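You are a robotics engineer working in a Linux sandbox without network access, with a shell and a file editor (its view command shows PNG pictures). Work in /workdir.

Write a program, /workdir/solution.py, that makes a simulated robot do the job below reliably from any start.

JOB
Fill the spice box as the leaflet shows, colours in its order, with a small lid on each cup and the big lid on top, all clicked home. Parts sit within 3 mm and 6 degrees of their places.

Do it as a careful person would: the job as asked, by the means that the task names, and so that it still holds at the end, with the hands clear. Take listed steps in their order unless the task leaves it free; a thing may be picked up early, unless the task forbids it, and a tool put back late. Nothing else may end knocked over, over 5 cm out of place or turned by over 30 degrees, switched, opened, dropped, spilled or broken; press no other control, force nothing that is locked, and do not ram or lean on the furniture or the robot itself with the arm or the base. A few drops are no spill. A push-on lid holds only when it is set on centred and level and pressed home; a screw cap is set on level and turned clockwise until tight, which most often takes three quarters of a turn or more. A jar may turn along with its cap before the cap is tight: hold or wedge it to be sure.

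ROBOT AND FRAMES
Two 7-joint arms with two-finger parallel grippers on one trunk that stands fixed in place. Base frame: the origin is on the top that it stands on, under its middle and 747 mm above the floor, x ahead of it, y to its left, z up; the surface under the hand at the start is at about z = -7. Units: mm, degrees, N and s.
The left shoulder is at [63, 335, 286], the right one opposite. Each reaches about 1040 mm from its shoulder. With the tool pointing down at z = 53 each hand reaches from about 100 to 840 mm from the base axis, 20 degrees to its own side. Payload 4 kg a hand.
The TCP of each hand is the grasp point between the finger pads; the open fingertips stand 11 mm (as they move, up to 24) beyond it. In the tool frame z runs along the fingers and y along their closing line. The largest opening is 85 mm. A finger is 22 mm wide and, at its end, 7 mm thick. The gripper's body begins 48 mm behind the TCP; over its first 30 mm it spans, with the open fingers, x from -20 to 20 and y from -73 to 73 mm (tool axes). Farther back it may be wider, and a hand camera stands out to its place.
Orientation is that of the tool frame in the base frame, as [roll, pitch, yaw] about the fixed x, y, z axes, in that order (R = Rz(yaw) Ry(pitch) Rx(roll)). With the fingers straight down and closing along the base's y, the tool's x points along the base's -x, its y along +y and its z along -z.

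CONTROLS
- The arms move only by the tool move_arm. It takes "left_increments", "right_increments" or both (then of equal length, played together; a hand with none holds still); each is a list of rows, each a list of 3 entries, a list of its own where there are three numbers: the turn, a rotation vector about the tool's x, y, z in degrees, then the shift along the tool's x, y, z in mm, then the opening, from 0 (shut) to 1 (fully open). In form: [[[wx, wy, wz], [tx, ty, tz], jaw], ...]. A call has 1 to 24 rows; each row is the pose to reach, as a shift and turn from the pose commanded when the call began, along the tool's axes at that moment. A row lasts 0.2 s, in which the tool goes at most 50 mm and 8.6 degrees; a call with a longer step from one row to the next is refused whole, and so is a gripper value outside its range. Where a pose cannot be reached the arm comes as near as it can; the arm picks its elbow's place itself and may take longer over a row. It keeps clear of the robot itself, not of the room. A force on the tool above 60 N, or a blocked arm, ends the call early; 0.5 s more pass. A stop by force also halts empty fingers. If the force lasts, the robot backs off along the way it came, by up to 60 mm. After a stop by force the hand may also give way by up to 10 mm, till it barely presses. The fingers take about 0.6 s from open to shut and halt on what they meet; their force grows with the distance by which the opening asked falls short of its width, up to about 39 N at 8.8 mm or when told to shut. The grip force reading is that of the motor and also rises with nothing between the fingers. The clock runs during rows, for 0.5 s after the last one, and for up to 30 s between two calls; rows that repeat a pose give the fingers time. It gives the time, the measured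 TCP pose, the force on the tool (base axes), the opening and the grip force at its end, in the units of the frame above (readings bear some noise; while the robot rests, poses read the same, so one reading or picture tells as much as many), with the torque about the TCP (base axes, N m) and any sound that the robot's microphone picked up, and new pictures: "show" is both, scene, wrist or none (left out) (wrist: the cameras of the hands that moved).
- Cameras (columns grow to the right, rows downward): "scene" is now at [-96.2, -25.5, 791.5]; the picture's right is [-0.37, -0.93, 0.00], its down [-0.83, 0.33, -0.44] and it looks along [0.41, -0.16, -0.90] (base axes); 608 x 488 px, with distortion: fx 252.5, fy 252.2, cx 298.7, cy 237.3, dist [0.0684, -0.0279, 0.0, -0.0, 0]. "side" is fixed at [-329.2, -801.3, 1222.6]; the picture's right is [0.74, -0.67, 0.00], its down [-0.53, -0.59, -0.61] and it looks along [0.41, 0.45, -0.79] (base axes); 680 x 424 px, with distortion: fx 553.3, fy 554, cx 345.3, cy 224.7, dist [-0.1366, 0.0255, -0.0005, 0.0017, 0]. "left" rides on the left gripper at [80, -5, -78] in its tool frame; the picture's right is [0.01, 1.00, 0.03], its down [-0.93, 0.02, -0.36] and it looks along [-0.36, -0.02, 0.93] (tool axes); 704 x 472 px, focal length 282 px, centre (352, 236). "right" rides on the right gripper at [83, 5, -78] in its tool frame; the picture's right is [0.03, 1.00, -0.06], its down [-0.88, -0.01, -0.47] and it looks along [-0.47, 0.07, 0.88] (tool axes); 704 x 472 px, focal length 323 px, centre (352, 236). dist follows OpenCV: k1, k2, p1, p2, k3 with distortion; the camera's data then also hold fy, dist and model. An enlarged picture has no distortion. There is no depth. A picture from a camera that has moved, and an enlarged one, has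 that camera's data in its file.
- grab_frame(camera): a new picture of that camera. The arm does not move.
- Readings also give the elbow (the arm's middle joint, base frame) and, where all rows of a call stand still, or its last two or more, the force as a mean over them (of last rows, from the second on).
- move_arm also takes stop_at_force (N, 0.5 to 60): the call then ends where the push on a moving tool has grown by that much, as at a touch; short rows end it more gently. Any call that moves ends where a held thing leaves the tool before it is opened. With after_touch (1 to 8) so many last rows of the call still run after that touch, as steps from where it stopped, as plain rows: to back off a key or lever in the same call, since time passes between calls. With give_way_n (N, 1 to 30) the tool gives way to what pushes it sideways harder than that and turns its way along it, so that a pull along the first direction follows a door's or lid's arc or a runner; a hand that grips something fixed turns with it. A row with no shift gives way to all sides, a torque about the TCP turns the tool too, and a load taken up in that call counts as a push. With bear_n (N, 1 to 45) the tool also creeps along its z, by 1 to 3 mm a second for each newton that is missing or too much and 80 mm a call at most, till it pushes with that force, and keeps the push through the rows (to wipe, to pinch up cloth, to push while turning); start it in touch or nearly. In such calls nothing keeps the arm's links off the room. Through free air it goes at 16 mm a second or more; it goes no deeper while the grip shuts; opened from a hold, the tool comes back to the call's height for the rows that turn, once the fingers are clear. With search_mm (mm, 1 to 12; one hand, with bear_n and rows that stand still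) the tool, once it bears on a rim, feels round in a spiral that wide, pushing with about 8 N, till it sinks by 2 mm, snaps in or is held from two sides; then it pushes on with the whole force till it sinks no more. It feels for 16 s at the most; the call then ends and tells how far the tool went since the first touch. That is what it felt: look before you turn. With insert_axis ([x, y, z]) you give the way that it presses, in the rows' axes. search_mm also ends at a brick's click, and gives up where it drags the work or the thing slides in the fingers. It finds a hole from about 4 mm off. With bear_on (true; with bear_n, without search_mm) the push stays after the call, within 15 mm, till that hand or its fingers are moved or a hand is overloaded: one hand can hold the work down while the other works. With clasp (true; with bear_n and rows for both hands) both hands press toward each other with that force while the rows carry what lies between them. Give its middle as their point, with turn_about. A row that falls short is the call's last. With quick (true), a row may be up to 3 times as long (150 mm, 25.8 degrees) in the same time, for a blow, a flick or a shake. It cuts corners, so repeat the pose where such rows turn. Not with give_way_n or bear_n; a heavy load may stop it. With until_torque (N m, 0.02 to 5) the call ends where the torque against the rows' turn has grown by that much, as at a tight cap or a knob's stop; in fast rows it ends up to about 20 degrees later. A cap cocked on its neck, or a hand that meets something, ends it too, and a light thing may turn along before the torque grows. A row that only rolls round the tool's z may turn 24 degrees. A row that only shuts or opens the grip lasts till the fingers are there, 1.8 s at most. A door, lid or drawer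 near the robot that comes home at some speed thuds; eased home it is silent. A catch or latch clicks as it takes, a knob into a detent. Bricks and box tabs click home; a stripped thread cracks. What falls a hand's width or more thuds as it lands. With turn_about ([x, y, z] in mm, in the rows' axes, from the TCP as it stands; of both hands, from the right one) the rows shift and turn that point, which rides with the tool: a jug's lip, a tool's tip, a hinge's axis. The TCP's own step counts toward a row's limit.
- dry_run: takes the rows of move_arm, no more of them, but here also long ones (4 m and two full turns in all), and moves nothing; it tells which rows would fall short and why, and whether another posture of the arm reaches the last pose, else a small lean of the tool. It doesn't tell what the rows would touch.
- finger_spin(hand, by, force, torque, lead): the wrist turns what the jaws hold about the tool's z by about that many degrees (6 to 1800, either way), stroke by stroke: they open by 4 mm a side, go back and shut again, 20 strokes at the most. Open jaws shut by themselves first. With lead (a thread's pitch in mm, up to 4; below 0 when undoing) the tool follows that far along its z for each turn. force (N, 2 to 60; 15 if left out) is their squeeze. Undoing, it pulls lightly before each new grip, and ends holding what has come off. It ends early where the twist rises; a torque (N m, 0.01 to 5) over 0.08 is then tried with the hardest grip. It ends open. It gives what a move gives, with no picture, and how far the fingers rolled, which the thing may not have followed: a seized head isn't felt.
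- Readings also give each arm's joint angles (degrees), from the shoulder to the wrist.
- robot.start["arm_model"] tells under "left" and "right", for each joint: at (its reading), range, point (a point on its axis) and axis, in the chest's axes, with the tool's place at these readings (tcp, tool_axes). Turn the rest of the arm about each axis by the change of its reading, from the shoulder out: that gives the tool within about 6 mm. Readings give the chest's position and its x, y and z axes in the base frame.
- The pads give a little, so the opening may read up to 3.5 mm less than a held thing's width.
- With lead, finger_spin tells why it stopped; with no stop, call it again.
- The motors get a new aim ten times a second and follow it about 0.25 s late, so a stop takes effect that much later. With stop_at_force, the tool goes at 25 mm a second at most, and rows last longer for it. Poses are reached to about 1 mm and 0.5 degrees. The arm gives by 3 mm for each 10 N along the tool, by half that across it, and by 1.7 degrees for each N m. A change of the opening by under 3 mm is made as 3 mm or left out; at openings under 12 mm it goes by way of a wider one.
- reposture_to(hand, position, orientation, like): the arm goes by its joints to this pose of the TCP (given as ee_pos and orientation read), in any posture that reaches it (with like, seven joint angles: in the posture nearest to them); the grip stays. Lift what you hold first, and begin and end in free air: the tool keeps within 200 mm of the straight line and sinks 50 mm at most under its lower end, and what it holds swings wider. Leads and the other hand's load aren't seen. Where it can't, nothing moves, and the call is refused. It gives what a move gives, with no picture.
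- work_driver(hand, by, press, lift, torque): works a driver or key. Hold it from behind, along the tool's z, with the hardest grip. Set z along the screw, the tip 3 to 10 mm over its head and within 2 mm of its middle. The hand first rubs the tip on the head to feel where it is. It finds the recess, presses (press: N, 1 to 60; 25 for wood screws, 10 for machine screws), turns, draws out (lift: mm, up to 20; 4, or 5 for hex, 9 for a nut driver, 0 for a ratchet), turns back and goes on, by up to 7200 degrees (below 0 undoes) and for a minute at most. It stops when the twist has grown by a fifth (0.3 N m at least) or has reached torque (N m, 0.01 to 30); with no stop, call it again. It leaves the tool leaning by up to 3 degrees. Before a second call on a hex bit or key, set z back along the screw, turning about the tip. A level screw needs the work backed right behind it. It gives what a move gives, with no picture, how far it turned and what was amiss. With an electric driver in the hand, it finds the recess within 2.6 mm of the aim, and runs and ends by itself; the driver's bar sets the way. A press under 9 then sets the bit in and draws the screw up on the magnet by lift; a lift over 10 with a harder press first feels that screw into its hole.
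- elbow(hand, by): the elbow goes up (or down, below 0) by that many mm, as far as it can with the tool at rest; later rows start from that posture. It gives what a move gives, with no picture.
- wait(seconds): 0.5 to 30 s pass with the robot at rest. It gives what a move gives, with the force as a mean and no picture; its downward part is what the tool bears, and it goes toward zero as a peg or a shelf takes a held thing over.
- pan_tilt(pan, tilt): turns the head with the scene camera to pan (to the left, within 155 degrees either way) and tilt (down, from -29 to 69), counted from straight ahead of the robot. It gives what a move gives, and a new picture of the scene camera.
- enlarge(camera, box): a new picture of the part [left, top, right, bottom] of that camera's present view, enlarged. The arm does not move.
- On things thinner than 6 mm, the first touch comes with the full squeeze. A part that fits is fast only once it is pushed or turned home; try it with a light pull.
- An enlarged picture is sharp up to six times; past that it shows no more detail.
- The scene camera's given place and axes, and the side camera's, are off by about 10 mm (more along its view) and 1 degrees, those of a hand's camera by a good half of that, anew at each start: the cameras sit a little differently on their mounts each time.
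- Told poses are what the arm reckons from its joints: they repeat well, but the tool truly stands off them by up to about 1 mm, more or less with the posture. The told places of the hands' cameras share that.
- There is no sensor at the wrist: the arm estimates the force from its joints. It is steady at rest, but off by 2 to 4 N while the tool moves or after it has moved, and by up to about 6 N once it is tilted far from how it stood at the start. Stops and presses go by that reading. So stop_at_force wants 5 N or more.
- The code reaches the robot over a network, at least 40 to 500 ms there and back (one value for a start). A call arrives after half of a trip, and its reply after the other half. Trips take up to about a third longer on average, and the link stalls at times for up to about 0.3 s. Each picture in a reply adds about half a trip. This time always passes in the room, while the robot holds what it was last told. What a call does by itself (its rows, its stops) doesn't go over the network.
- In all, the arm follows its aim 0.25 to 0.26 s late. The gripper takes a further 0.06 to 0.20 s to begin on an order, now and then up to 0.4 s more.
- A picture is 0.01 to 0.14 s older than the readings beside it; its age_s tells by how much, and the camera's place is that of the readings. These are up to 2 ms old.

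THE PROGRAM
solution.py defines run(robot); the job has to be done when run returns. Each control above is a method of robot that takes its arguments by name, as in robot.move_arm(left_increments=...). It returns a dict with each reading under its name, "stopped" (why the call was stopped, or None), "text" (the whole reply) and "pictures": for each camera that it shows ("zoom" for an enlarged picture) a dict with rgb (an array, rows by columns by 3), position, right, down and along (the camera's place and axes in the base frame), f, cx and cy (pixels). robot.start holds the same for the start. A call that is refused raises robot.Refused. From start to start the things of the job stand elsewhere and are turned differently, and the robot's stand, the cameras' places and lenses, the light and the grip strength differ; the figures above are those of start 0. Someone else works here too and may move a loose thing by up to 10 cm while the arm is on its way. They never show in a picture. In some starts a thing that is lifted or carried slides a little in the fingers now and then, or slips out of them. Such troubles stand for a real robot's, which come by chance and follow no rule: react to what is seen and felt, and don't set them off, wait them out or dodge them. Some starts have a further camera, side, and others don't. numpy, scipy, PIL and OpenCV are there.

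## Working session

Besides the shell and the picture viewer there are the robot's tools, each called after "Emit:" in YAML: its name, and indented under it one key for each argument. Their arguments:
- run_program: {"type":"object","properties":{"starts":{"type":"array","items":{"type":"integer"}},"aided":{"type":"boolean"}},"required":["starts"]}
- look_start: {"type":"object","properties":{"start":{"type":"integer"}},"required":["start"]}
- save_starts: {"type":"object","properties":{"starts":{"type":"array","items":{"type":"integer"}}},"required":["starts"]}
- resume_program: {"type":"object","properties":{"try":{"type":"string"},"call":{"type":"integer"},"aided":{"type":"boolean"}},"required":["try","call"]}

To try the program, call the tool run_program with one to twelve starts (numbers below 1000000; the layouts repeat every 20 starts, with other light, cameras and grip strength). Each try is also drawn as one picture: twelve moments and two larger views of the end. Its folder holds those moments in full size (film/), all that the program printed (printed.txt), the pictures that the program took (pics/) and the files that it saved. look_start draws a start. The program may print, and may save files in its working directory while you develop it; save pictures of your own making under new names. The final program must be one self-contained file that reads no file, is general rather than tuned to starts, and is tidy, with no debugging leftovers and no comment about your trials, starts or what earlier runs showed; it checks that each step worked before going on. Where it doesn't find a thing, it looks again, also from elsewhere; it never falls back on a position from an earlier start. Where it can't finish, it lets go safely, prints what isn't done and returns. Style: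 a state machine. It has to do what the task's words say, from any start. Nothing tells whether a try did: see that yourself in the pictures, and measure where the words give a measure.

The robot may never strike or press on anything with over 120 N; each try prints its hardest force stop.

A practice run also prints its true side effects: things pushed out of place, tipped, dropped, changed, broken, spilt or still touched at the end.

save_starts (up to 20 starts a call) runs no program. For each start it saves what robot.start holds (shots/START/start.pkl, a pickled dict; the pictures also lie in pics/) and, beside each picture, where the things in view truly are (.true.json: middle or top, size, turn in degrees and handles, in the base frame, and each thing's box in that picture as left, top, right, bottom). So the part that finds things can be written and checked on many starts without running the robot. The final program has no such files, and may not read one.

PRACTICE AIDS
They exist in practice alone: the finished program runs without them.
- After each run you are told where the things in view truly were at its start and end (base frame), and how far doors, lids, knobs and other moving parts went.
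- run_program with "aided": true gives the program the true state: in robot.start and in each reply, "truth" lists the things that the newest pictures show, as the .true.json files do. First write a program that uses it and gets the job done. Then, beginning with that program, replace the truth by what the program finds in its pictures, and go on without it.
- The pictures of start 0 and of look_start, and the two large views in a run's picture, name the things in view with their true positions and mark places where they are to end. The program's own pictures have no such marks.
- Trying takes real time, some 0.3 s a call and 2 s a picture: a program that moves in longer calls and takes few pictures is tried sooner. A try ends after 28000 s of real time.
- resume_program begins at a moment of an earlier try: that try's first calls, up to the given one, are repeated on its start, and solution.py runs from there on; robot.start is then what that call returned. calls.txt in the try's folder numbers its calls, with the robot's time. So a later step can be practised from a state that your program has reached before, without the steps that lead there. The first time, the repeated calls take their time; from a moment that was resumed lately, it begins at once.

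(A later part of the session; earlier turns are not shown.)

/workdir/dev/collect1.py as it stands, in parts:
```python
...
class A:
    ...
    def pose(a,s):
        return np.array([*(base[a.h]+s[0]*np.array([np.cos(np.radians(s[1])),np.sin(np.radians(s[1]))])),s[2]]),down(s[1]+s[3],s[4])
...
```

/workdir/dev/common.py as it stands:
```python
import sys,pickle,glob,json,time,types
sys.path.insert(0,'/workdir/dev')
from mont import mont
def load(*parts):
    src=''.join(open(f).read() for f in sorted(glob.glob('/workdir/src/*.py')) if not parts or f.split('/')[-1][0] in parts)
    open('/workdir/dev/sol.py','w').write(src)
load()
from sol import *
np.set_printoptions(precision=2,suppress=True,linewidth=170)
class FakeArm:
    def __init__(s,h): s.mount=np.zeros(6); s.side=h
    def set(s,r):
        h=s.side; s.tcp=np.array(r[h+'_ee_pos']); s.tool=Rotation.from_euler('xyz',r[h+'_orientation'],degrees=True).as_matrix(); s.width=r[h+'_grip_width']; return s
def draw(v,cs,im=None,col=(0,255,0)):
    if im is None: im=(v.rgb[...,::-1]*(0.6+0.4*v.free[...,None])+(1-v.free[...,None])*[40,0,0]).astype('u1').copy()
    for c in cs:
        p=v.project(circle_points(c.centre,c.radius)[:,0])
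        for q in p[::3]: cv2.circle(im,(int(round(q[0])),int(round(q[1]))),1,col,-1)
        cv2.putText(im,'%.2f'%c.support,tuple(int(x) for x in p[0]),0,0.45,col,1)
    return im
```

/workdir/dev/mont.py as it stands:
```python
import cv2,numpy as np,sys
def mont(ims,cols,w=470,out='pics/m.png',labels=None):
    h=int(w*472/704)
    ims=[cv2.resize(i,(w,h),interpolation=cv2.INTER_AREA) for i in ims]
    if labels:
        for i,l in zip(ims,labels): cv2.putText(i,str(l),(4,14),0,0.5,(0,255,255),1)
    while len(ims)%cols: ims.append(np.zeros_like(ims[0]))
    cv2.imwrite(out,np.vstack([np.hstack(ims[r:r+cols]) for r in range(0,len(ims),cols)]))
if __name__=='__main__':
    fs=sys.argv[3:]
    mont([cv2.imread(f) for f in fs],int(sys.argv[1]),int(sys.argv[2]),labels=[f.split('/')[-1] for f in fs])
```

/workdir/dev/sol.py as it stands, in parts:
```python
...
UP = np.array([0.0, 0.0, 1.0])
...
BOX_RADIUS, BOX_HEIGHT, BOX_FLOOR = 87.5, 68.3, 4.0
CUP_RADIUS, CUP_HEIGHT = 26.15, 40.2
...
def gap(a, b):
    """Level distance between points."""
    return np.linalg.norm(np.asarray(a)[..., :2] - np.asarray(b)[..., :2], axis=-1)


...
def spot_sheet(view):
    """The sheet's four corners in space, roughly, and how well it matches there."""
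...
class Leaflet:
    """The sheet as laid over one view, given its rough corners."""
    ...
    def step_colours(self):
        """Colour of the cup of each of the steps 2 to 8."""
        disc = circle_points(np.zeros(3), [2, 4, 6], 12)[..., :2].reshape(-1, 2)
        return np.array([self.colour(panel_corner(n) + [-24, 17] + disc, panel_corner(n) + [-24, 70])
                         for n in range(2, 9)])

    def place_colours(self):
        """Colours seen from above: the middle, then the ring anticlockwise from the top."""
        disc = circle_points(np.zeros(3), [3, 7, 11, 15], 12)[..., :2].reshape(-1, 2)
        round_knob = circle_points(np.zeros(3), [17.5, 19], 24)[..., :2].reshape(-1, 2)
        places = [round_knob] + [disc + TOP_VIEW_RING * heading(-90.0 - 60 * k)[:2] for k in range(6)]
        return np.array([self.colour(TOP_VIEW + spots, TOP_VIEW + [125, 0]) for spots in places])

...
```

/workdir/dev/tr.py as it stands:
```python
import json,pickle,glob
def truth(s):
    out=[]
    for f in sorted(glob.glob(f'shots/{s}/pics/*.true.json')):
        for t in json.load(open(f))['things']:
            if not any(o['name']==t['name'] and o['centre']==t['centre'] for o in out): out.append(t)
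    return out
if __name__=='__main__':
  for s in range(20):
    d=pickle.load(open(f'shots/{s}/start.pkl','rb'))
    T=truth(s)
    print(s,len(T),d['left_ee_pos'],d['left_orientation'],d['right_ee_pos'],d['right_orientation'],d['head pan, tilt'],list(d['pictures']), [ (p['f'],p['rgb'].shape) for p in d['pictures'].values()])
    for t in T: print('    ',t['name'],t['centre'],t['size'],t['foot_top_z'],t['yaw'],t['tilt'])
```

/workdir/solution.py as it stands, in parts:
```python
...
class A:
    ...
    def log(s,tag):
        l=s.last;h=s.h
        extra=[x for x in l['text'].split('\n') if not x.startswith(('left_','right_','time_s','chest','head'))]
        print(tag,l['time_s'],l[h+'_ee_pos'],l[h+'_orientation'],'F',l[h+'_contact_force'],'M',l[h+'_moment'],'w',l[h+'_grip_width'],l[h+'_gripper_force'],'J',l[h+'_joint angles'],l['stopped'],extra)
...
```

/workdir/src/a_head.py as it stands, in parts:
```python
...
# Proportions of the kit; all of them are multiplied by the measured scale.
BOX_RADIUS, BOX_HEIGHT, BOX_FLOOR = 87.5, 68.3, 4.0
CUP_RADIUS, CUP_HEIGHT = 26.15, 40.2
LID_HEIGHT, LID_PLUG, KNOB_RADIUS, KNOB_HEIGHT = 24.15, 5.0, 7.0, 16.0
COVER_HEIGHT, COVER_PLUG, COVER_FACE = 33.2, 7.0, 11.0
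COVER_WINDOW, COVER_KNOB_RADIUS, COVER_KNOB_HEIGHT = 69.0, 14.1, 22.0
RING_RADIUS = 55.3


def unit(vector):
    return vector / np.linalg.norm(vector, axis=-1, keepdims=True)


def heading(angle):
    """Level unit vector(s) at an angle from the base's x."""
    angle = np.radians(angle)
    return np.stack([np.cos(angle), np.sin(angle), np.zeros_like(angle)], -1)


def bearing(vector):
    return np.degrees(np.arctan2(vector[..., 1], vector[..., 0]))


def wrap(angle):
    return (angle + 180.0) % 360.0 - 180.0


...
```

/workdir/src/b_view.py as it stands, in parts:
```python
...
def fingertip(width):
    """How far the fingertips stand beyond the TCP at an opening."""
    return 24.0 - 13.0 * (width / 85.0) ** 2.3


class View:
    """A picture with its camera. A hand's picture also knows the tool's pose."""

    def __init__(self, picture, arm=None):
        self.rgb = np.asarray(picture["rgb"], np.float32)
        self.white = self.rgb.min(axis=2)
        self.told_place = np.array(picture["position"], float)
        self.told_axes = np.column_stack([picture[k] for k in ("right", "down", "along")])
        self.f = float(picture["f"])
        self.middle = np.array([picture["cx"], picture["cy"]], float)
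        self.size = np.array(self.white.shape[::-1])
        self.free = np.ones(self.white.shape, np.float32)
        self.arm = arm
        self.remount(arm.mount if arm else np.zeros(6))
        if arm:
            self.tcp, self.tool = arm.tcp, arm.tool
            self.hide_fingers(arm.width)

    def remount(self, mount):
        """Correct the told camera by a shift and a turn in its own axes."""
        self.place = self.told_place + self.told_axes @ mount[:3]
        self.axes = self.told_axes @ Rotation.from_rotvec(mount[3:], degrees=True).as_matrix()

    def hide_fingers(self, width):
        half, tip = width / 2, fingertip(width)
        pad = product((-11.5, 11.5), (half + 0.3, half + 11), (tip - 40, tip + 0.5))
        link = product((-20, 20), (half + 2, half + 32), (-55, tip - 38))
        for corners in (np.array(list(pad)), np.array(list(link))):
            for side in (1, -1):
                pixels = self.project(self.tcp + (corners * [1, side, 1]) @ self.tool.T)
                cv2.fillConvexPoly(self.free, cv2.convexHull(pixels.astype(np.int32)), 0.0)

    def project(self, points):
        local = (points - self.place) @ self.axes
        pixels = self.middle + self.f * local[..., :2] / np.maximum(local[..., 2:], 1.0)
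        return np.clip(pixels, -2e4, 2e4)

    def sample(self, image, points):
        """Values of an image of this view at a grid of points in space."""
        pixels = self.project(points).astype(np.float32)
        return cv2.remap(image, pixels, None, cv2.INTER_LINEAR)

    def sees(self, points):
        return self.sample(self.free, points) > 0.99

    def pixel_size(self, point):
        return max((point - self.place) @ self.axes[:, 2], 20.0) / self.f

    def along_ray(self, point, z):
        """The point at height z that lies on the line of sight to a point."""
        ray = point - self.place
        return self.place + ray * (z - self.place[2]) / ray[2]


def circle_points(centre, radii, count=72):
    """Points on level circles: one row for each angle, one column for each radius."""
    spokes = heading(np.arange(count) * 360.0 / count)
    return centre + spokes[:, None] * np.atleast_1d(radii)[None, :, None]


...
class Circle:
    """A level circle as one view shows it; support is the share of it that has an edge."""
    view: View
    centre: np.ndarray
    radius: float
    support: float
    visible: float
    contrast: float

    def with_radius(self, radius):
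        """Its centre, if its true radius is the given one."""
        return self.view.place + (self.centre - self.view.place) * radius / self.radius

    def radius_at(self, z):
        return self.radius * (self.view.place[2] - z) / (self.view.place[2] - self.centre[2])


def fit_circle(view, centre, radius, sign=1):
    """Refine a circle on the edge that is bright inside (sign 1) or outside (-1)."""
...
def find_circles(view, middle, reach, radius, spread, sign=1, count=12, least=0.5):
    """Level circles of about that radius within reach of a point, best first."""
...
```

View /workdir/pics/m.png

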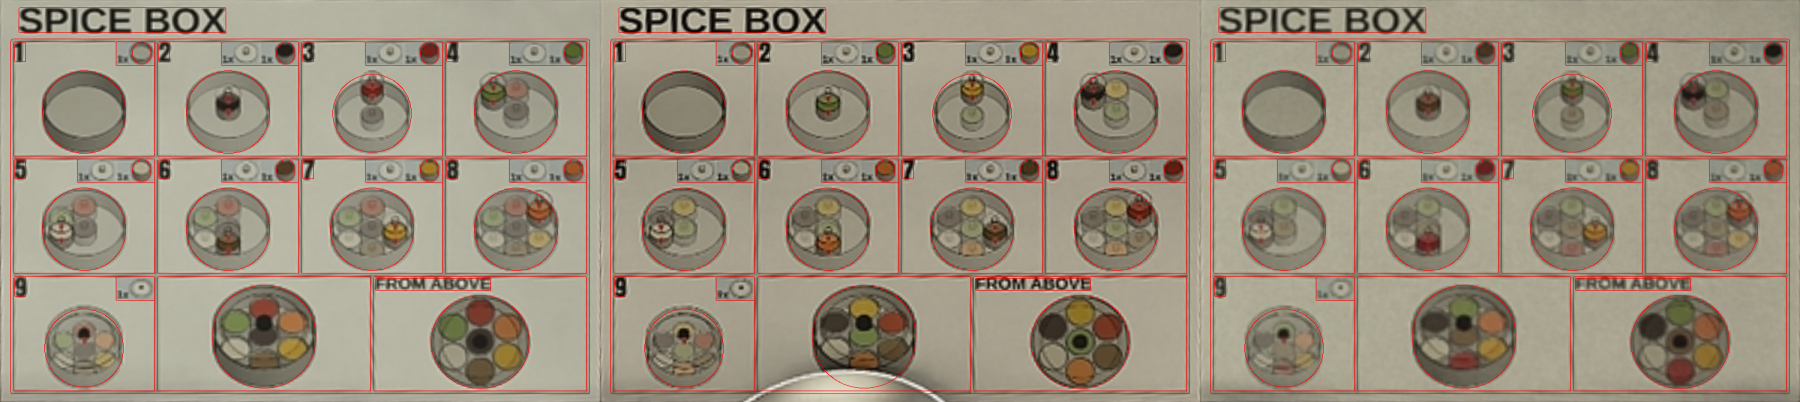

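```bash
cd /workdir; cat > dev/t4.py <<'E'
from common import *
from tr import truth
import collections
S=collections.defaultdict(list)
def work(v,T):
    sc=T[0]['size'][0]/175; tab=T[0]['foot_top_z'][0]
    m=np.array([300,v.place[1],tab+4.])
    def lab(c,name,z=None):
        return any(name in t['name'] and gap(v.along_ray(c.centre,t['foot_top_z'][1] if z is None else t['foot_top_z'][0]+z),t['centre'])<(14 if name=='small' else 20) for t in T)
    for c in find_circles(v,m+UP*40*sc,330,CUP_RADIUS,0.13,count=16):
        S['cup',lab(c,'cup')].append((c.support,c.support/c.visible,c.contrast,c.radius/sc))
    for c in find_circles(v,m+UP*24*sc,330,6.7*sc,0.15,count=25,least=0.6):
        d=fit_circle(v,c.centre-UP*17*sc,CUP_RADIUS*sc)
        S['knob',lab(c,'small')].append((c.support,c.support/c.visible,c.contrast,c.radius/sc,*((d.support/d.visible,gap(d.centre,c.centre),d.radius/sc,d.contrast) if d else (0,9,0,0))))
    for c in find_circles(v,m+UP*64*sc,330,BOX_RADIUS,0.12,count=3):
        S['box',lab(c,'box')].append((c.support,c.support/c.visible,c.contrast,c.radius/sc))
    for c in find_circles(v,m+UP*11*sc,330,67.5,0.12,sign=-1,count=3):
        S['cover',lab(c,'big',11)].append((c.support,c.support/c.visible,c.contrast,c.radius/sc))
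for s in range(40):
    d=pickle.load(open(f'shots/{s}/start.pkl','rb'))
    for h in('left','right'): work(View(d['pictures'][h],FakeArm(h).set(d)),truth(s))
for s in (0,4,7):
    d=pickle.load(open(f'runs/006_start{s}/data.pkl','rb'))
    for h,r in d['views']: work(View(r['pictures'][h],FakeArm(h).set(r)),d['start']['truth'])
for k in sorted(S): print(k,len(S[k])); print(np.percentile(S[k],[0,5,25,50,75,95,100],axis=0).T)
E
python3 dev/t4.py
```

```text
('box', False) 16
[[ 0.54  0.59  0.66  0.95  1.    1.    1.  ]
 [ 0.95  0.97  1.    1.    1.    1.    1.  ]
 [ 0.58  0.59  0.62  0.64  0.65  0.7   0.76]
 [70.86 71.2  73.33 74.85 75.67 78.75 80.19]]
('box', True) 60
[[ 0.52  0.55  0.7   0.84  0.97  1.    1.  ]
 [ 0.66  0.82  0.93  0.97  0.99  1.    1.  ]
 [ 0.53  0.56  0.6   0.66  0.68  0.73  0.75]
 [77.16 80.31 84.51 85.96 87.17 89.01 90.26]]
('cover', False) 1
[[ 0.57  0.57  0.57  0.57  0.57  0.57  0.57]
 [ 1.    1.    1.    1.    1.    1.    1.  ]
 [ 0.44  0.44  0.44  0.44  0.44  0.44  0.44]
 [63.12 63.12 63.12 63.12 63.12 63.12 63.12]]
('cover', True) 48
[[ 0.56  0.63  0.73  1.    1.    1.    1.  ]
 [ 0.99  0.99  1.    1.    1.    1.    1.  ]
 [ 0.44  0.47  0.49  0.5   0.53  0.55  0.58]
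 [64.76 65.73 66.36 67.24 68.44 69.91 71.05]]
('cup', False) 364
[[ 0.5   0.53  0.66  0.88  0.96  1.    1.  ]
 [ 0.5   0.54  0.78  0.92  0.97  1.    1.  ]
 [ 0.01  0.11  0.18  0.21  0.25  0.32  0.72]
 [20.96 21.54 22.84 23.5  24.04 25.09 30.84]]
('cup', True) 281
[[ 0.5   0.57  0.88  1.    1.    1.    1.  ]
 [ 0.51  0.78  0.98  1.    1.    1.    1.  ]
 [ 0.14  0.33  0.44  0.51  0.56  0.65  0.75]
 [21.69 24.15 25.66 26.1  26.49 27.12 27.66]]
('knob', False) 423
[[ 0.6   0.6   0.62  0.66  0.73  1.    1.  ]
 [ 0.6   0.6   0.62  0.66  0.73  1.    1.  ]
 [-0.04  0.1   0.19  0.24  0.31  0.52  0.67]
 [ 5.57  5.68  6.1   6.51  7.07  7.66  7.83]
 [ 0.    0.    0.13  0.19  0.27  0.88  1.  ]
 [ 0.07  0.48  1.48  3.05  5.61  9.   11.12]
 [ 0.    0.   23.8  25.16 26.46 28.32 36.6 ]
 [-0.    0.    0.1   0.17  0.25  0.46  0.65]]
('knob', True) 300
[[ 0.62  0.7   0.98  1.    1.    1.    1.  ]
 [ 0.62  0.82  0.98  1.    1.    1.    1.  ]
 [ 0.19  0.39  0.47  0.5   0.53  0.57  0.64]
 [ 5.58  6.35  6.53  6.67  6.82  7.13  7.7 ]
 [ 0.    0.41  0.84  0.93  0.97  1.    1.  ]
 [ 0.03  0.11  0.28  0.59  0.98  2.23  9.63]
 [ 0.   24.92 25.41 25.89 26.21 26.75 28.12]
 [ 0.    0.13  0.19  0.22  0.26  0.31  0.43]]
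```

```bash
cd /workdir; ls src dev runs; cat > src/d_parts.py <<'E'
# ------------------------------------------------------------------- parts

@dataclass(frozen=True)
class Kind:
    """A kind of part. It is known by a level circle on it, its mark."""
    name: str
    mark_radius: float
    mark_height: float
    radius: float
    height: float
    edge: int = 1
    knob_radius: float = 0.0
    knob_height: float = 0.0


JAR_HEIGHT = CUP_HEIGHT + LID_HEIGHT - LID_PLUG
BOX = Kind("box", BOX_RADIUS, BOX_HEIGHT, BOX_RADIUS, BOX_HEIGHT)
CUP = Kind("cup", CUP_RADIUS, CUP_HEIGHT, CUP_RADIUS, CUP_HEIGHT)
LID = Kind("small lid", KNOB_FACE, LID_HEIGHT, CUP_RADIUS, LID_HEIGHT, 1, KNOB_RADIUS, KNOB_HEIGHT)
JAR = Kind("closed cup", KNOB_FACE, JAR_HEIGHT, CUP_RADIUS, JAR_HEIGHT, 1, KNOB_RADIUS, KNOB_HEIGHT)
COVER = Kind("big lid", COVER_WINDOW, COVER_FACE, BOX_RADIUS, COVER_HEIGHT, -1,
             COVER_KNOB_RADIUS, COVER_KNOB_HEIGHT)


@dataclass(eq=False)
class Part:
    kind: Kind
    mark: np.ndarray
    sightings: list = field(default_factory=list)


def looks_like(kind, circle, scale):
    """Whether a circle of the right size is really the mark of such a part."""
    view = circle.view
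    if circle.support < 0.7 * circle.visible or circle.contrast < 0.33:
        return False
    if kind is BOX:
        window = fit_circle(view, circle.centre, circle.radius * COVER_WINDOW / BOX_RADIUS, -1)
        return not (window and looks_like(COVER, window, scale))
    if kind is COVER:
        knob = circle.centre + UP * scale * (COVER_HEIGHT - COVER_FACE)
        dark = np.median(view.sample(view.white, circle_points(knob, [2, 5, 8], 12)))
        return dark < 0.5 * np.median(view.sample(view.white, circle_points(circle.centre, circle.radius * 1.1)))
    if kind is LID:
        disc = fit_circle(view, circle.centre - UP * scale * (KNOB_HEIGHT + 1), scale * CUP_RADIUS)
        return bool(disc and disc.support > 0.5 * disc.visible and gap(disc.centre, circle.centre) < 3)
    return True


def sightings(view, kind, middle, reach, scale, spread):
    """Marks of parts of a kind that a view shows near a point, at that point's height."""
    circles = find_circles(view, middle, reach, scale * kind.mark_radius, spread, kind.edge,
                           count=3 if kind in (BOX, COVER) else 24, least=0.45)
    return [c for c in circles if looks_like(kind, c, scale)]


def gather(kind, circles, within):
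    """Group sightings that agree in place into parts, the best attested first."""
    parts, circles = [], list(circles)
    while circles:
        groups = [[c for c in circles if gap(c.centre, seed.centre) < within] for seed in circles]
        group = max(groups, key=lambda g: sum(c.support * c.contrast for c in g))
        parts.append(Part(kind, np.median([c.centre for c in group], axis=0), group))
        circles = [c for c in circles if gap(c.centre, parts[-1].mark) > 1.6 * within]
    return parts


def ray_miss(circle, point):
    """How far the line of sight to a circle's centre passes from a point, in the camera's x and y."""
    view = circle.view
    offset = (point - view.place) @ view.axes
    return (offset - circle.ray * (offset @ circle.ray))[:2]


def adjust(parts, cameras):
    """Fit the cameras' mounts and the parts' places to all sightings together."""
    seen = [(i, cameras.index(c.view.camera), c) for i, part in enumerate(parts) for c in part.sightings]
    part_of, camera_of = (np.array([s[k] for s in seen]) for k in (0, 1))
    places = np.array([c.view.told_place for _, _, c in seen])
    axes = np.array([c.view.told_axes for _, _, c in seen])
    rays = np.array([c.ray for _, _, c in seen])
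    noise = np.array([np.hypot(0.2, 0.15 * c.view.pixel_size(c.centre)) / c.support ** 2 for _, _, c in seen])
    doubt = np.array([camera.doubt for camera in cameras])
    first = np.array([part.mark for part in parts])

    def misses(values):
        mounts, marks = values[:doubt.size].reshape(-1, 6), values[doubt.size:].reshape(-1, 3)
        offsets = np.einsum("ni,nij->nj", marks[part_of] - places, axes) - mounts[camera_of, :3]
        sights = Rotation.from_rotvec(mounts[camera_of, 3:], degrees=True).apply(rays)
        return np.concatenate([(np.cross(offsets, sights) / noise[:, None]).ravel(),
                               (mounts / doubt).ravel(), (marks - first).ravel() / 30.0])

    values = np.concatenate([np.ravel([camera.mount for camera in cameras]), first.ravel()])
    for loss in ("soft_l1", "cauchy"):
        values = least_squares(misses, values, loss=loss, f_scale=2.0, max_nfev=60).x
    for camera, mount in zip(cameras, values[:doubt.size].reshape(-1, 6)):
        camera.mount = mount
    for part, mark in zip(parts, values[doubt.size:].reshape(-1, 3)):
        part.mark = mark


E
python3 - <<'E'
s=open('/workdir/src/a_head.py').read()
s=s.replace("LID_HEIGHT, LID_PLUG, KNOB_RADIUS, KNOB_HEIGHT = 24.15, 5.0, 7.0, 16.0","LID_HEIGHT, LID_PLUG = 24.15, 5.0\nKNOB_RADIUS, KNOB_FACE, KNOB_HEIGHT = 7.0, 6.7, 16.0").replace("69.0, 14.1","67.3, 14.1")
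open('/workdir/src/a_head.py','w').write(s)
s=open('/workdir/src/b_view.py').read()
s=s.replace('''class View:
    """A picture with its camera. A hand's picture also knows the tool's pose."""

    def __init__(self, picture, arm=None):''','''class Camera:
    """A camera, and the shift and turn by which it sits off its told place."""

    def __init__(self, name, shift, turn):
        self.name = name
        self.mount = np.zeros(6)
        self.doubt = np.repeat([shift, turn], 3)


class View:
    """A picture with its camera. A hand's picture also knows the tool's pose."""

    def __init__(self, picture, camera, arm=None):''')
s=s.replace('''        self.arm = arm
        self.remount(arm.mount if arm else np.zeros(6))
''','''        self.camera = camera
        self.remount()
''')
s=s.replace('''    def remount(self, mount):
        """Correct the told camera by a shift and a turn in its own axes."""
''','''    def remount(self):
        """Correct the told camera by what is known of its mount."""
        mount = self.camera.mount
''')
s=s.replace('''    contrast: float

''','''    contrast: float

    def __post_init__(self):
        self.ray = unit((self.centre - self.view.place) @ self.view.axes)
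        self.angle = self.radius / np.linalg.norm(self.centre - self.view.place)

''')
s=s.replace('''        return self.view.place + (self.centre - self.view.place) * radius / self.radius

    def radius_at(self, z):
        return self.radius * (self.view.place[2] - z) / (self.view.place[2] - self.centre[2])
''','''        return self.view.place + self.view.axes @ self.ray * radius / self.angle

    def radius_at(self, point):
        """Its radius, if its true centre is the given point."""
        return self.angle * np.linalg.norm(point - self.view.place)
''')
open('/workdir/src/b_view.py','w').write(s)
E
cat > dev/t5.py <<'E'
from common import *
for s in (0,4,7):
    d=pickle.load(open(f'runs/006_start{s}/data.pkl','rb')); T=d['start']['truth']
    cams={'left':Camera('left',5,.6),'right':Camera('right',5,.6),'scene':Camera('scene',12,1.2)}
    V=[View(r['pictures'][h],cams[h],FakeArm(h).set(r)) for h,r in d['views']]+[View(d[k],cams['scene']) for k in('sl','sr')]
    t=time.time()
    def mid(v,z): 
        p=v.along_ray(v.place+v.axes[:,2],z); return np.array([300,np.clip(p[1],-330,330),z])
    parts=[]
    for kind,n in((BOX,1),(COVER,1),(CUP,7)):
        cs=[c for v in V for c in sightings(v,kind,mid(v,kind.mark_height-3),320,1,0.13)]
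        g=gather(kind,cs,22); print(kind.name,[len(p.sightings) for p in g]); parts+=g[:n]
    adjust(parts,list(cams.values())); [v.remount() for v in V]
    sc=np.median([c.radius_at(parts[0].mark) for c in parts[0].sightings])/87.5; tab=parts[0].mark[2]-sc*BOX_HEIGHT
    cs=[c for v in V for c in sightings(v,LID,mid(v,tab+3+sc*LID_HEIGHT),320,sc,0.12)]
    g=gather(LID,cs,10); print('lid',[len(p.sightings) for p in g]); parts+=g[:7]
    for it in range(2):
        for p in parts:
            p.sightings=[c for c in (fit_circle(v,p.mark,sc*p.kind.mark_radius,p.kind.edge) for v in V) if c and c.support>0.5 and looks_like(p.kind,c,sc)]
        adjust(parts,list(cams.values())); [v.remount() for v in V]
    print(s,'time',time.time()-t,'scale',sc*175,T[0]['size'][0],'table',tab,T[0]['foot_top_z'],[c.mount for c in cams.values()])
    for p in parts[:12]:
        tt=min(T,key=lambda t:gap(t['centre'],p.mark))
        print('  ',p.kind.name[:5],len(p.sightings),p.mark[:2]-tt['centre'][:2],'z-top %.1f z-tab %.1f'%(p.mark[2]-tt['foot_top_z'][1],(p.mark[2]-tab)),'r %.2f +-%.2f'%(np.median([c.radius_at(p.mark)/sc for c in p.sightings]),np.std([c.radius_at(p.mark)/sc for c in p.sightings])),'miss',np.percentile([np.linalg.norm(ray_miss(c,p.mark)) for c in p.sightings],[50,100]))
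E
python3 dev/t5.py
```

```text
dev:
collect1.py
common.py
lib0.py
mont.py
p.sh
sol.py
t1.py
t2.py
t3.py
t4.py
tr.py

runs:
002_start0
003_start0
004_start0
006_start0
006_start4
006_start7

src:
a_head.py
b_view.py
c_leaflet.py
box [13]
big lid [3]
cup [11, 8, 7, 5, 5, 4, 4, 1]
lid [11, 11, 9, 9, 8, 7, 2]
0 time 19.051764011383057 scale 171.42297269733936 172.0 table -6.798906245098827 [-7.0, 60.0] [array([ 0.45, -2.36,  2.42, -0.56, -0.02,  0.43]), array([ 8.13,  1.29, -7.4 ,  0.18,  0.15, -0.24]), array([ 5.51,  5.2 , 13.86, -0.49,  0.96,  0.64])]
   box 12 [ 0.15 -0.05] z-top -0.5 z-tab 66.3 r 87.25 +-0.14 miss [0.33 0.62]
   big l 4 [0.44 0.23] z-top -23.1 z-tab 12.7 r 68.59 +-0.05 miss [0.21 0.5 ]
   cup 9 [-0.15  0.62] z-top -0.2 z-tab 38.6 r 26.44 +-0.94 miss [0.42 1.88]
   cup 8 [-0.17  0.9 ] z-top -0.3 z-tab 42.5 r 26.52 +-0.83 miss [0.35 1.29]
   cup 6 [0.31 0.09] z-top -0.7 z-tab 42.1 r 26.66 +-0.29 miss [0.39 1.17]
   cup 5 [0.32 0.47] z-top -0.4 z-tab 42.4 r 26.43 +-0.16 miss [0.25 0.57]
   cup 6 [0.19 0.63] z-top -0.3 z-tab 42.5 r 26.64 +-0.28 miss [0.19 0.34]
   cup 4 [0.46 0.55] z-top -0.0 z-tab 42.8 r 26.62 +-0.28 miss [0.16 0.17]
   cup 4 [0.13 0.18] z-top -0.5 z-tab 42.3 r 26.65 +-0.26 miss [0.28 0.35]
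   small 11 [0.5  0.02] z-top -1.7 z-tab 22.1 r 6.81 +-0.22 miss [0.26 0.56]
   small 10 [-0.31 -0.15] z-top -1.3 z-tab 25.5 r 6.89 +-0.16 miss [0.26 0.36]
   small 9 [ 0.46 -0.2 ] z-top -1.2 z-tab 25.6 r 6.83 +-0.19 miss [0.21 0.33]
box [13]
big lid [6]
cup [11, 8, 8, 7, 5, 3, 3, 1]
lid [13, 12, 10, 10, 10, 5, 5]
4 time 19.16858744621277 scale 183.11407398700393 184.0 table -7.139982800852351 [-7.0, 65.0] [array([ -3.41,  -0.19, -20.4 ,  -0.17,   0.57,   0.16]), array([ 4.9 ,  5.45, -6.51, -0.08, -0.03, -0.28]), array([-9.47,  3.05,  5.42,  0.2 , -0.39,  0.34])]
   box 12 [0.81 0.62] z-top -0.6 z-tab 71.5 r 87.39 +-0.19 miss [0.33 0.65]
   big l 8 [0.05 0.53] z-top -23.2 z-tab 15.0 r 68.40 +-0.08 miss [0.27 0.81]
   cup 11 [0.91 0.66] z-top 0.2 z-tab 46.4 r 26.37 +-0.30 miss [0.25 1.18]
   cup 7 [-0.06  0.62] z-top 0.3 z-tab 46.4 r 26.23 +-0.24 miss [0.1  0.51]
   cup 8 [0.25 0.71] z-top 0.4 z-tab 46.5 r 26.46 +-0.23 miss [0.22 0.7 ]
   cup 8 [-0.02  1.36] z-top 0.3 z-tab 46.4 r 26.17 +-0.18 miss [0.18 0.67]
   cup 5 [-0.13  0.81] z-top 0.5 z-tab 46.6 r 26.28 +-0.38 miss [0.19 0.38]
   cup 4 [0.19 0.68] z-top 0.2 z-tab 42.3 r 26.52 +-0.21 miss [0.17 0.24]
   cup 4 [-0.19  1.34] z-top 0.4 z-tab 46.5 r 26.26 +-0.30 miss [0.14 0.25]
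   small 14 [0.5  0.94] z-top -0.5 z-tab 28.6 r 6.82 +-0.19 miss [0.38 0.64]
   small 11 [0.74 0.87] z-top -0.4 z-tab 28.7 r 6.79 +-0.21 miss [0.25 0.89]
   small 10 [-0.19  0.96] z-top -0.6 z-tab 28.6 r 6.90 +-0.26 miss [0.26 0.66]
box [10]
big lid [5]
cup [10, 8, 4, 4, 3, 3, 3]
lid [10, 10, 8, 6, 6, 5, 4]
7 time 17.956738710403442 scale 184.38024973490934 186.0 table -2.761594594631063 [-4.0, 69.0] [array([ 3.93, -9.75, -6.41,  0.45,  0.43,  0.23]), array([ 6.52, -0.17, -3.88, -0.05,  0.54,  0.37]), array([  3.34, -10.63, -13.37,  -0.02,  -0.39,  -0.07])]
   box 12 [-0.73  0.06] z-top -0.1 z-tab 71.6 r 87.49 +-0.16 miss [0.2 0.3]
   big l 8 [-0.02  0.58] z-top -23.8 z-tab 14.0 r 68.80 +-0.09 miss [0.16 0.43]
   cup 11 [-0.63  0.4 ] z-top -0.7 z-tab 45.1 r 26.82 +-0.26 miss [0.14 0.64]
   cup 9 [-0.12 -0.22] z-top -0.3 z-tab 45.5 r 26.36 +-0.33 miss [0.16 0.5 ]
   cup 4 [-0.64  0.05] z-top -0.5 z-tab 45.3 r 26.63 +-0.31 miss [0.15 0.17]
   cup 3 [-0.32 -0.33] z-top 0.4 z-tab 42.1 r 27.38 +-0.54 miss [0.24 0.39]
   cup 5 [-0.85  0.3 ] z-top -0.4 z-tab 45.4 r 26.71 +-0.24 miss [0.19 0.3 ]
   cup 4 [-0.38 -0.24] z-top -0.3 z-tab 45.5 r 26.67 +-0.26 miss [0.17 0.37]
   cup 5 [-0.82 -0.44] z-top -0.0 z-tab 45.8 r 26.79 +-0.33 miss [0.36 0.45]
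   small 10 [-0.27  0.08] z-top -0.3 z-tab 27.5 r 6.94 +-0.21 miss [0.09 0.48]
   small 10 [ 0.06 -0.3 ] z-top -0.4 z-tab 27.4 r 6.88 +-0.16 miss [0.21 0.62]
   small 8 [0.01 0.31] z-top -0.3 z-tab 27.5 r 6.90 +-0.27 miss [0.12 0.5 ]
```

```bash
cd /workdir; python3 - <<'E'
s=open('/workdir/src/a_head.py').read()
s=s.replace("87.5, 68.3, 4.0","87.0, 68.0, 4.0").replace("33.2, 7.0, 11.0","33.2, 7.0, 10.8").replace("67.3, 14.1, 22.0","68.2, 14.1, 21.5")
s=s.replace("RING_RADIUS = 55.3\n","RING_RADIUS = 55.3\nTRAY_FLOOR = 3.9\n")
s=s.replace('''def unit(''','''class Setback(Exception):
    """A step did not work; the message tells what was seen or felt."""


def unit(''',1)
open('/workdir/src/a_head.py','w').write(s)
s=open('/workdir/src/b_view.py').read()
s=s.replace("np.repeat([shift, turn], 3)","np.array([shift, shift, 2 * shift, turn, turn, turn])")
s=s.replace('''                pixels = self.project(self.tcp + (corners * [1, side, 1]) @ self.tool.T)
                cv2.fillConvexPoly(self.free, cv2.convexHull(pixels.astype(np.int32)), 0.0)
''','''                self.hide(self.tcp + (corners * [1, side, 1]) @ self.tool.T)

    def hide(self, points):
        """Leave out what lies behind the convex body with these corners."""
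        pixels = self.project(points.reshape(-1, 3)).astype(np.int32)
        cv2.fillConvexPoly(self.free, cv2.convexHull(pixels), 0.0)

    def frame(self, points):
        """A box of the picture, in its proportions, around points in space."""
        pixels = self.project(points.reshape(-1, 3))
        low, high = pixels.min(axis=0), pixels.max(axis=0)
        half = self.size / 2 * np.clip(np.max((high - low) / self.size), 1 / 6, 0.98)
        middle = np.clip((low + high) / 2, half, self.size - half)
        return np.concatenate([middle - half, middle + half]).round().astype(int).tolist()
''')
open('/workdir/src/b_view.py','w').write(s)
s=open('/workdir/src/d_parts.py').read()
s=s.replace('KNOB_FACE, LID_HEIGHT, CUP','KNOB_FACE, LID_HEIGHT - 0.5, CUP').replace('KNOB_FACE, JAR_HEIGHT, CUP','KNOB_FACE, JAR_HEIGHT - 0.5, CUP')
s=s.replace('''    sightings: list = field(default_factory=list)
''','''    sightings: list = field(default_factory=list)
    step: int = None
''')
open('/workdir/src/d_parts.py','w').write(s)
E
cat > src/e_arm.py <<'E'
# -------------------------------------------------------------------- arms

PINCH = 18.0        # a knob is held this far beyond the TCP
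FULL_OPENING = 85.0
WRIST_REACH = (247.0, 708.0)
TWIST_LIMIT = 135

# The hand as balls (x, y, z, radius) in the tool frame; the first four are the finger pads.
HAND = np.array([[0, 19, 13, 11], [0, -19, 13, 11], [0, 21, -10, 14], [0, -21, -10, 14],
                 [0, 31, -40, 22], [0, -31, -40, 22], [0, 48, -76, 28], [0, -48, -76, 28],
                 [0, 0, -78, 32], [0, 0, -122, 57], [0, 0, -190, 48], [0, 0, -250, 48], [0, 0, -310, 60],
                 [88, 0, -96, 26], [50, 25, -165, 28], [50, -25, -165, 28]], float)


@dataclass(frozen=True)
class Pose:
    """Where the pinch point is and how the hand stands.

    twist: the camera's side of the hand, from the direction away from the shoulder.
    lean: tilt about the fingers' closing line; above 0 it raises the camera.
    The three may be arrays, for many poses at once.
    """
    point: np.ndarray
    twist: float
    lean: float

    def at(self, point):
        return replace(self, point=np.asarray(point, float))

    def at_height(self, z):
        return self.at(at_height(self.point, z))


@dataclass
class Load:
    """A held part: its mark and its upright axis in the tool frame."""
    part: Part
    mark: np.ndarray
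    axis: np.ndarray


class Arm:
    def __init__(self, robot, side):
        self.robot, self.side = robot, side
        self.camera = Camera(side, 5.0, 0.6)
        model = robot.start["arm_model"][side]
        joints = np.array(model["point"])
        self.shoulder = at_height(joints[0], joints[1, 2]) + robot.start["chest position"]
        self.outward = np.sign(self.shoulder[1])
        self.hand_length = np.linalg.norm(model["tcp"] - joints[5]) + PINCH
        self.opening = FULL_OPENING
        self.load = None
        self.parked = False
        self.read(robot.start)

    def read(self, reply):
        self.reply = reply
        self.tcp = np.array(reply[f"{self.side}_ee_pos"], float)
        self.tool = Rotation.from_euler("xyz", reply[f"{self.side}_orientation"], degrees=True).as_matrix()
        self.force = np.array(reply[f"{self.side}_contact_force"], float)
        self.width = reply[f"{self.side}_grip_width"]
        self.joints = np.array(reply[f"{self.side}_joint angles"], float)
        point = self.tcp + PINCH * self.tool[:, 2]
        twist = wrap(bearing(self.tool[:, 0]) - bearing(point - self.shoulder))
        self.pose = Pose(point, twist, np.degrees(np.arcsin(self.tool[2, 0])))

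    def axes(self, pose):
        """The tool's x, y and z at a pose, as columns."""
        yaw = pose.twist + bearing(pose.point - self.shoulder)
        lean = np.radians(pose.lean + 0 * yaw)[..., None]
        x = heading(yaw) * np.cos(lean) + UP * np.sin(lean)
        z = heading(yaw) * np.sin(lean) - UP * np.cos(lean)
        return np.stack([x, np.cross(z, x), z], -1)

    def stretch(self, pose):
        """Distance from the shoulder to the wrist."""
        wrist = pose.point - self.hand_length * self.axes(pose)[..., 2]
        return np.linalg.norm(wrist - self.shoulder, axis=-1)

    def around(self, radius, angle, z, twist=0.0, lean=0.0):
        """A pose given round the shoulder, with angles counted toward the arm's own side."""
        point = at_height(self.shoulder + radius * heading(angle * self.outward), z)
        return Pose(point, twist * self.outward, lean)

    def rows(self, frames):
        """Rows that lead from here through frames (pinch point, tool axes)."""
        return [[Rotation.from_matrix(self.tool.T @ axes).as_rotvec(degrees=True).tolist(),
                 ((point - PINCH * axes[:, 2] - self.tcp) @ self.tool).tolist(),
                 float(self.opening / FULL_OPENING)] for point, axes in frames]

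    def play(self, frames, **options):
        """Run one call; tell why it was stopped, if it was."""
        self.parked = False
        self.read(self.robot.move_arm(**{f"{self.side}_increments": self.rows(frames)}, **options))
        return self.reply["stopped"]

    def can_follow(self, poses):
        picks = np.unique(np.linspace(0, len(poses) - 1, 20).round().astype(int))
        rows = self.rows([(poses[i].point, self.axes(poses[i])) for i in picks])
        try:
            return "fall short" not in self.robot.dry_run(**{f"{self.side}_increments": rows})["text"]
        except self.robot.Refused:
            return False

    def follow(self, poses):
        frames = [(pose.point, self.axes(pose)) for pose in poses + poses[-1:]]
        for chunk in np.array_split(np.arange(len(frames)), (len(frames) + 21) // 22):
            if self.play([frames[i] for i in chunk]):
                raise Setback(f"the {self.side} arm was stopped: {self.reply['stopped']}")
            if np.linalg.norm(self.pose.point - frames[chunk[-1]][0]) > 8:
                raise Setback(f"the {self.side} arm fell short of its way")

    def slide(self, point, axes=None, step=20.0, **options):
        """Go straight to a near point, in rows of at most that step; tell whether it was stopped."""
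        start, axes = self.pose.point, self.tool if axes is None else axes
        turn = Rotation.from_matrix(self.tool.T @ axes).as_rotvec()
        count = max(np.linalg.norm(point - start) / step, np.degrees(np.linalg.norm(turn)) / 5)
        shares = np.linspace(0, 1, int(np.clip(np.ceil(count), 1, 23)) + 1)[1:].tolist() + [1.0]
        return self.play([(start + share * (point - start), self.tool @ Rotation.from_rotvec(share * turn).as_matrix())
                          for share in shares], **options)

    def set_opening(self, opening):
        self.opening = opening
        self.play([(self.pose.point, self.tool)] * 2)

    def heard_click(self):
        sounds = [line for line in self.reply["text"].splitlines() if line.startswith("heard")]
        return any(word in line for line in sounds for word in ("snap", "click"))

    def raise_elbow(self):
        """Undo the elbow's sideways drift, which uses up the wrist's range."""
        outward = unit(at_height(self.tcp - self.hand_length * self.tool[:, 2] - self.shoulder, 0))
        if abs((self.reply[f"{self.side}_elbow"] - self.shoulder) @ np.cross(UP, outward)) > 90:
            try:
                self.read(self.robot.elbow(hand=self.side, by=250))
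            except self.robot.Refused:
                pass

    def look(self):
        return View(self.robot.grab_frame(camera=self.side)["pictures"][self.side], self.camera, self)

    def look_closely(self, points):
        """An enlarged view of the region around some points."""
        start = View(self.robot.start["pictures"][self.side], self.camera)
        at_start = Arm(self.robot, self.side)
        box = start.frame(at_start.tcp + (points - self.tcp) @ self.tool @ at_start.tool.T)
        return View(self.robot.enlarge(camera=self.side, box=box)["pictures"]["zoom"], self.camera, self)


E
cat > src/f_world.py <<'E'
# ------------------------------------------------------ the table and ways

LEANS = {0: 0.0, -10: 1.0, 10: 1.2, -17: 2.2, 17: 2.6, -23: 4.0, -28: 7.0}  # lean: its cost
HOVER = 50.0


def colour_code(colours):
    """Hue, saturation and brightness of white-balanced colours, as points to compare."""
    red, green, blue = (np.asarray(colours) + 0.08).T
    total = red + green + blue
    return np.column_stack([3 * (red - green) / total, 1.5 * (green - blue) / total, 0.35 * np.log(total)])


def match_colours(wanted, offered):
    """For each wanted colour, the index of the offered one that belongs to it."""
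    a, b = colour_code(wanted), colour_code(offered)
    if len(a) == len(b) == 7:
        a, b = ((x - x.mean(axis=0)) / x.std(axis=0) for x in (a, b))
    return linear_sum_assignment(((a[:, None] - b[None]) ** 2).sum(axis=2))[1]


class Table:
    """What is known of the things on the table, and the free ways among them."""

    def __init__(self, arms):
        self.arms = arms
        self.height, self.scale = -5.0, 1.0
        self.sheet = None
        self.box = None
        self.loose = []
        self.packed = []
        self.places = []
        self.ring_turn = 0.0

    def of_kind(self, *kinds):
        return [part for part in self.loose if part.kind in kinds]

    def foot(self, part):
        return part.mark - UP * self.scale * part.kind.mark_height

    def place_of(self, step):
        """The point of the box's floor where the cup of a step belongs."""
        place = self.places[step]
        offset = RING_RADIUS * heading(self.ring_turn + 60.0 * (place - 1)) if place else np.zeros(3)
        return self.foot(self.box) + self.scale * (offset + UP * BOX_FLOOR)

    def pinch_height(self, kind, lean):
        """Height of the pinch point over a part's foot with the fingertips just clear of its face."""
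        lean = np.radians(abs(lean))
        tip = fingertip(2 * self.scale * kind.knob_radius) - PINCH
        return self.scale * (kind.height - kind.knob_height) + 1.5 + tip * np.cos(lean) + 11 * np.sin(lean)

    def posts(self, arm, skip):
        """Obstacles as upright cylinders (x, y, radius, top)."""
        posts = [(0, 0, 60, 900), (50, 0, 45, 130)]
        posts += [(*a.shoulder[:2], 50, 340) if a is arm else (*a.shoulder[:2], 72, 760) for a in self.arms]
        posts += [(*part.mark[:2], self.scale * part.kind.radius, self.foot(part)[2] + self.scale * part.kind.height)
                  for part in self.loose + [self.box] if part and part not in skip]
        return np.array(posts, float)

    def clearance(self, arm, pose, skip=(), wide=False):
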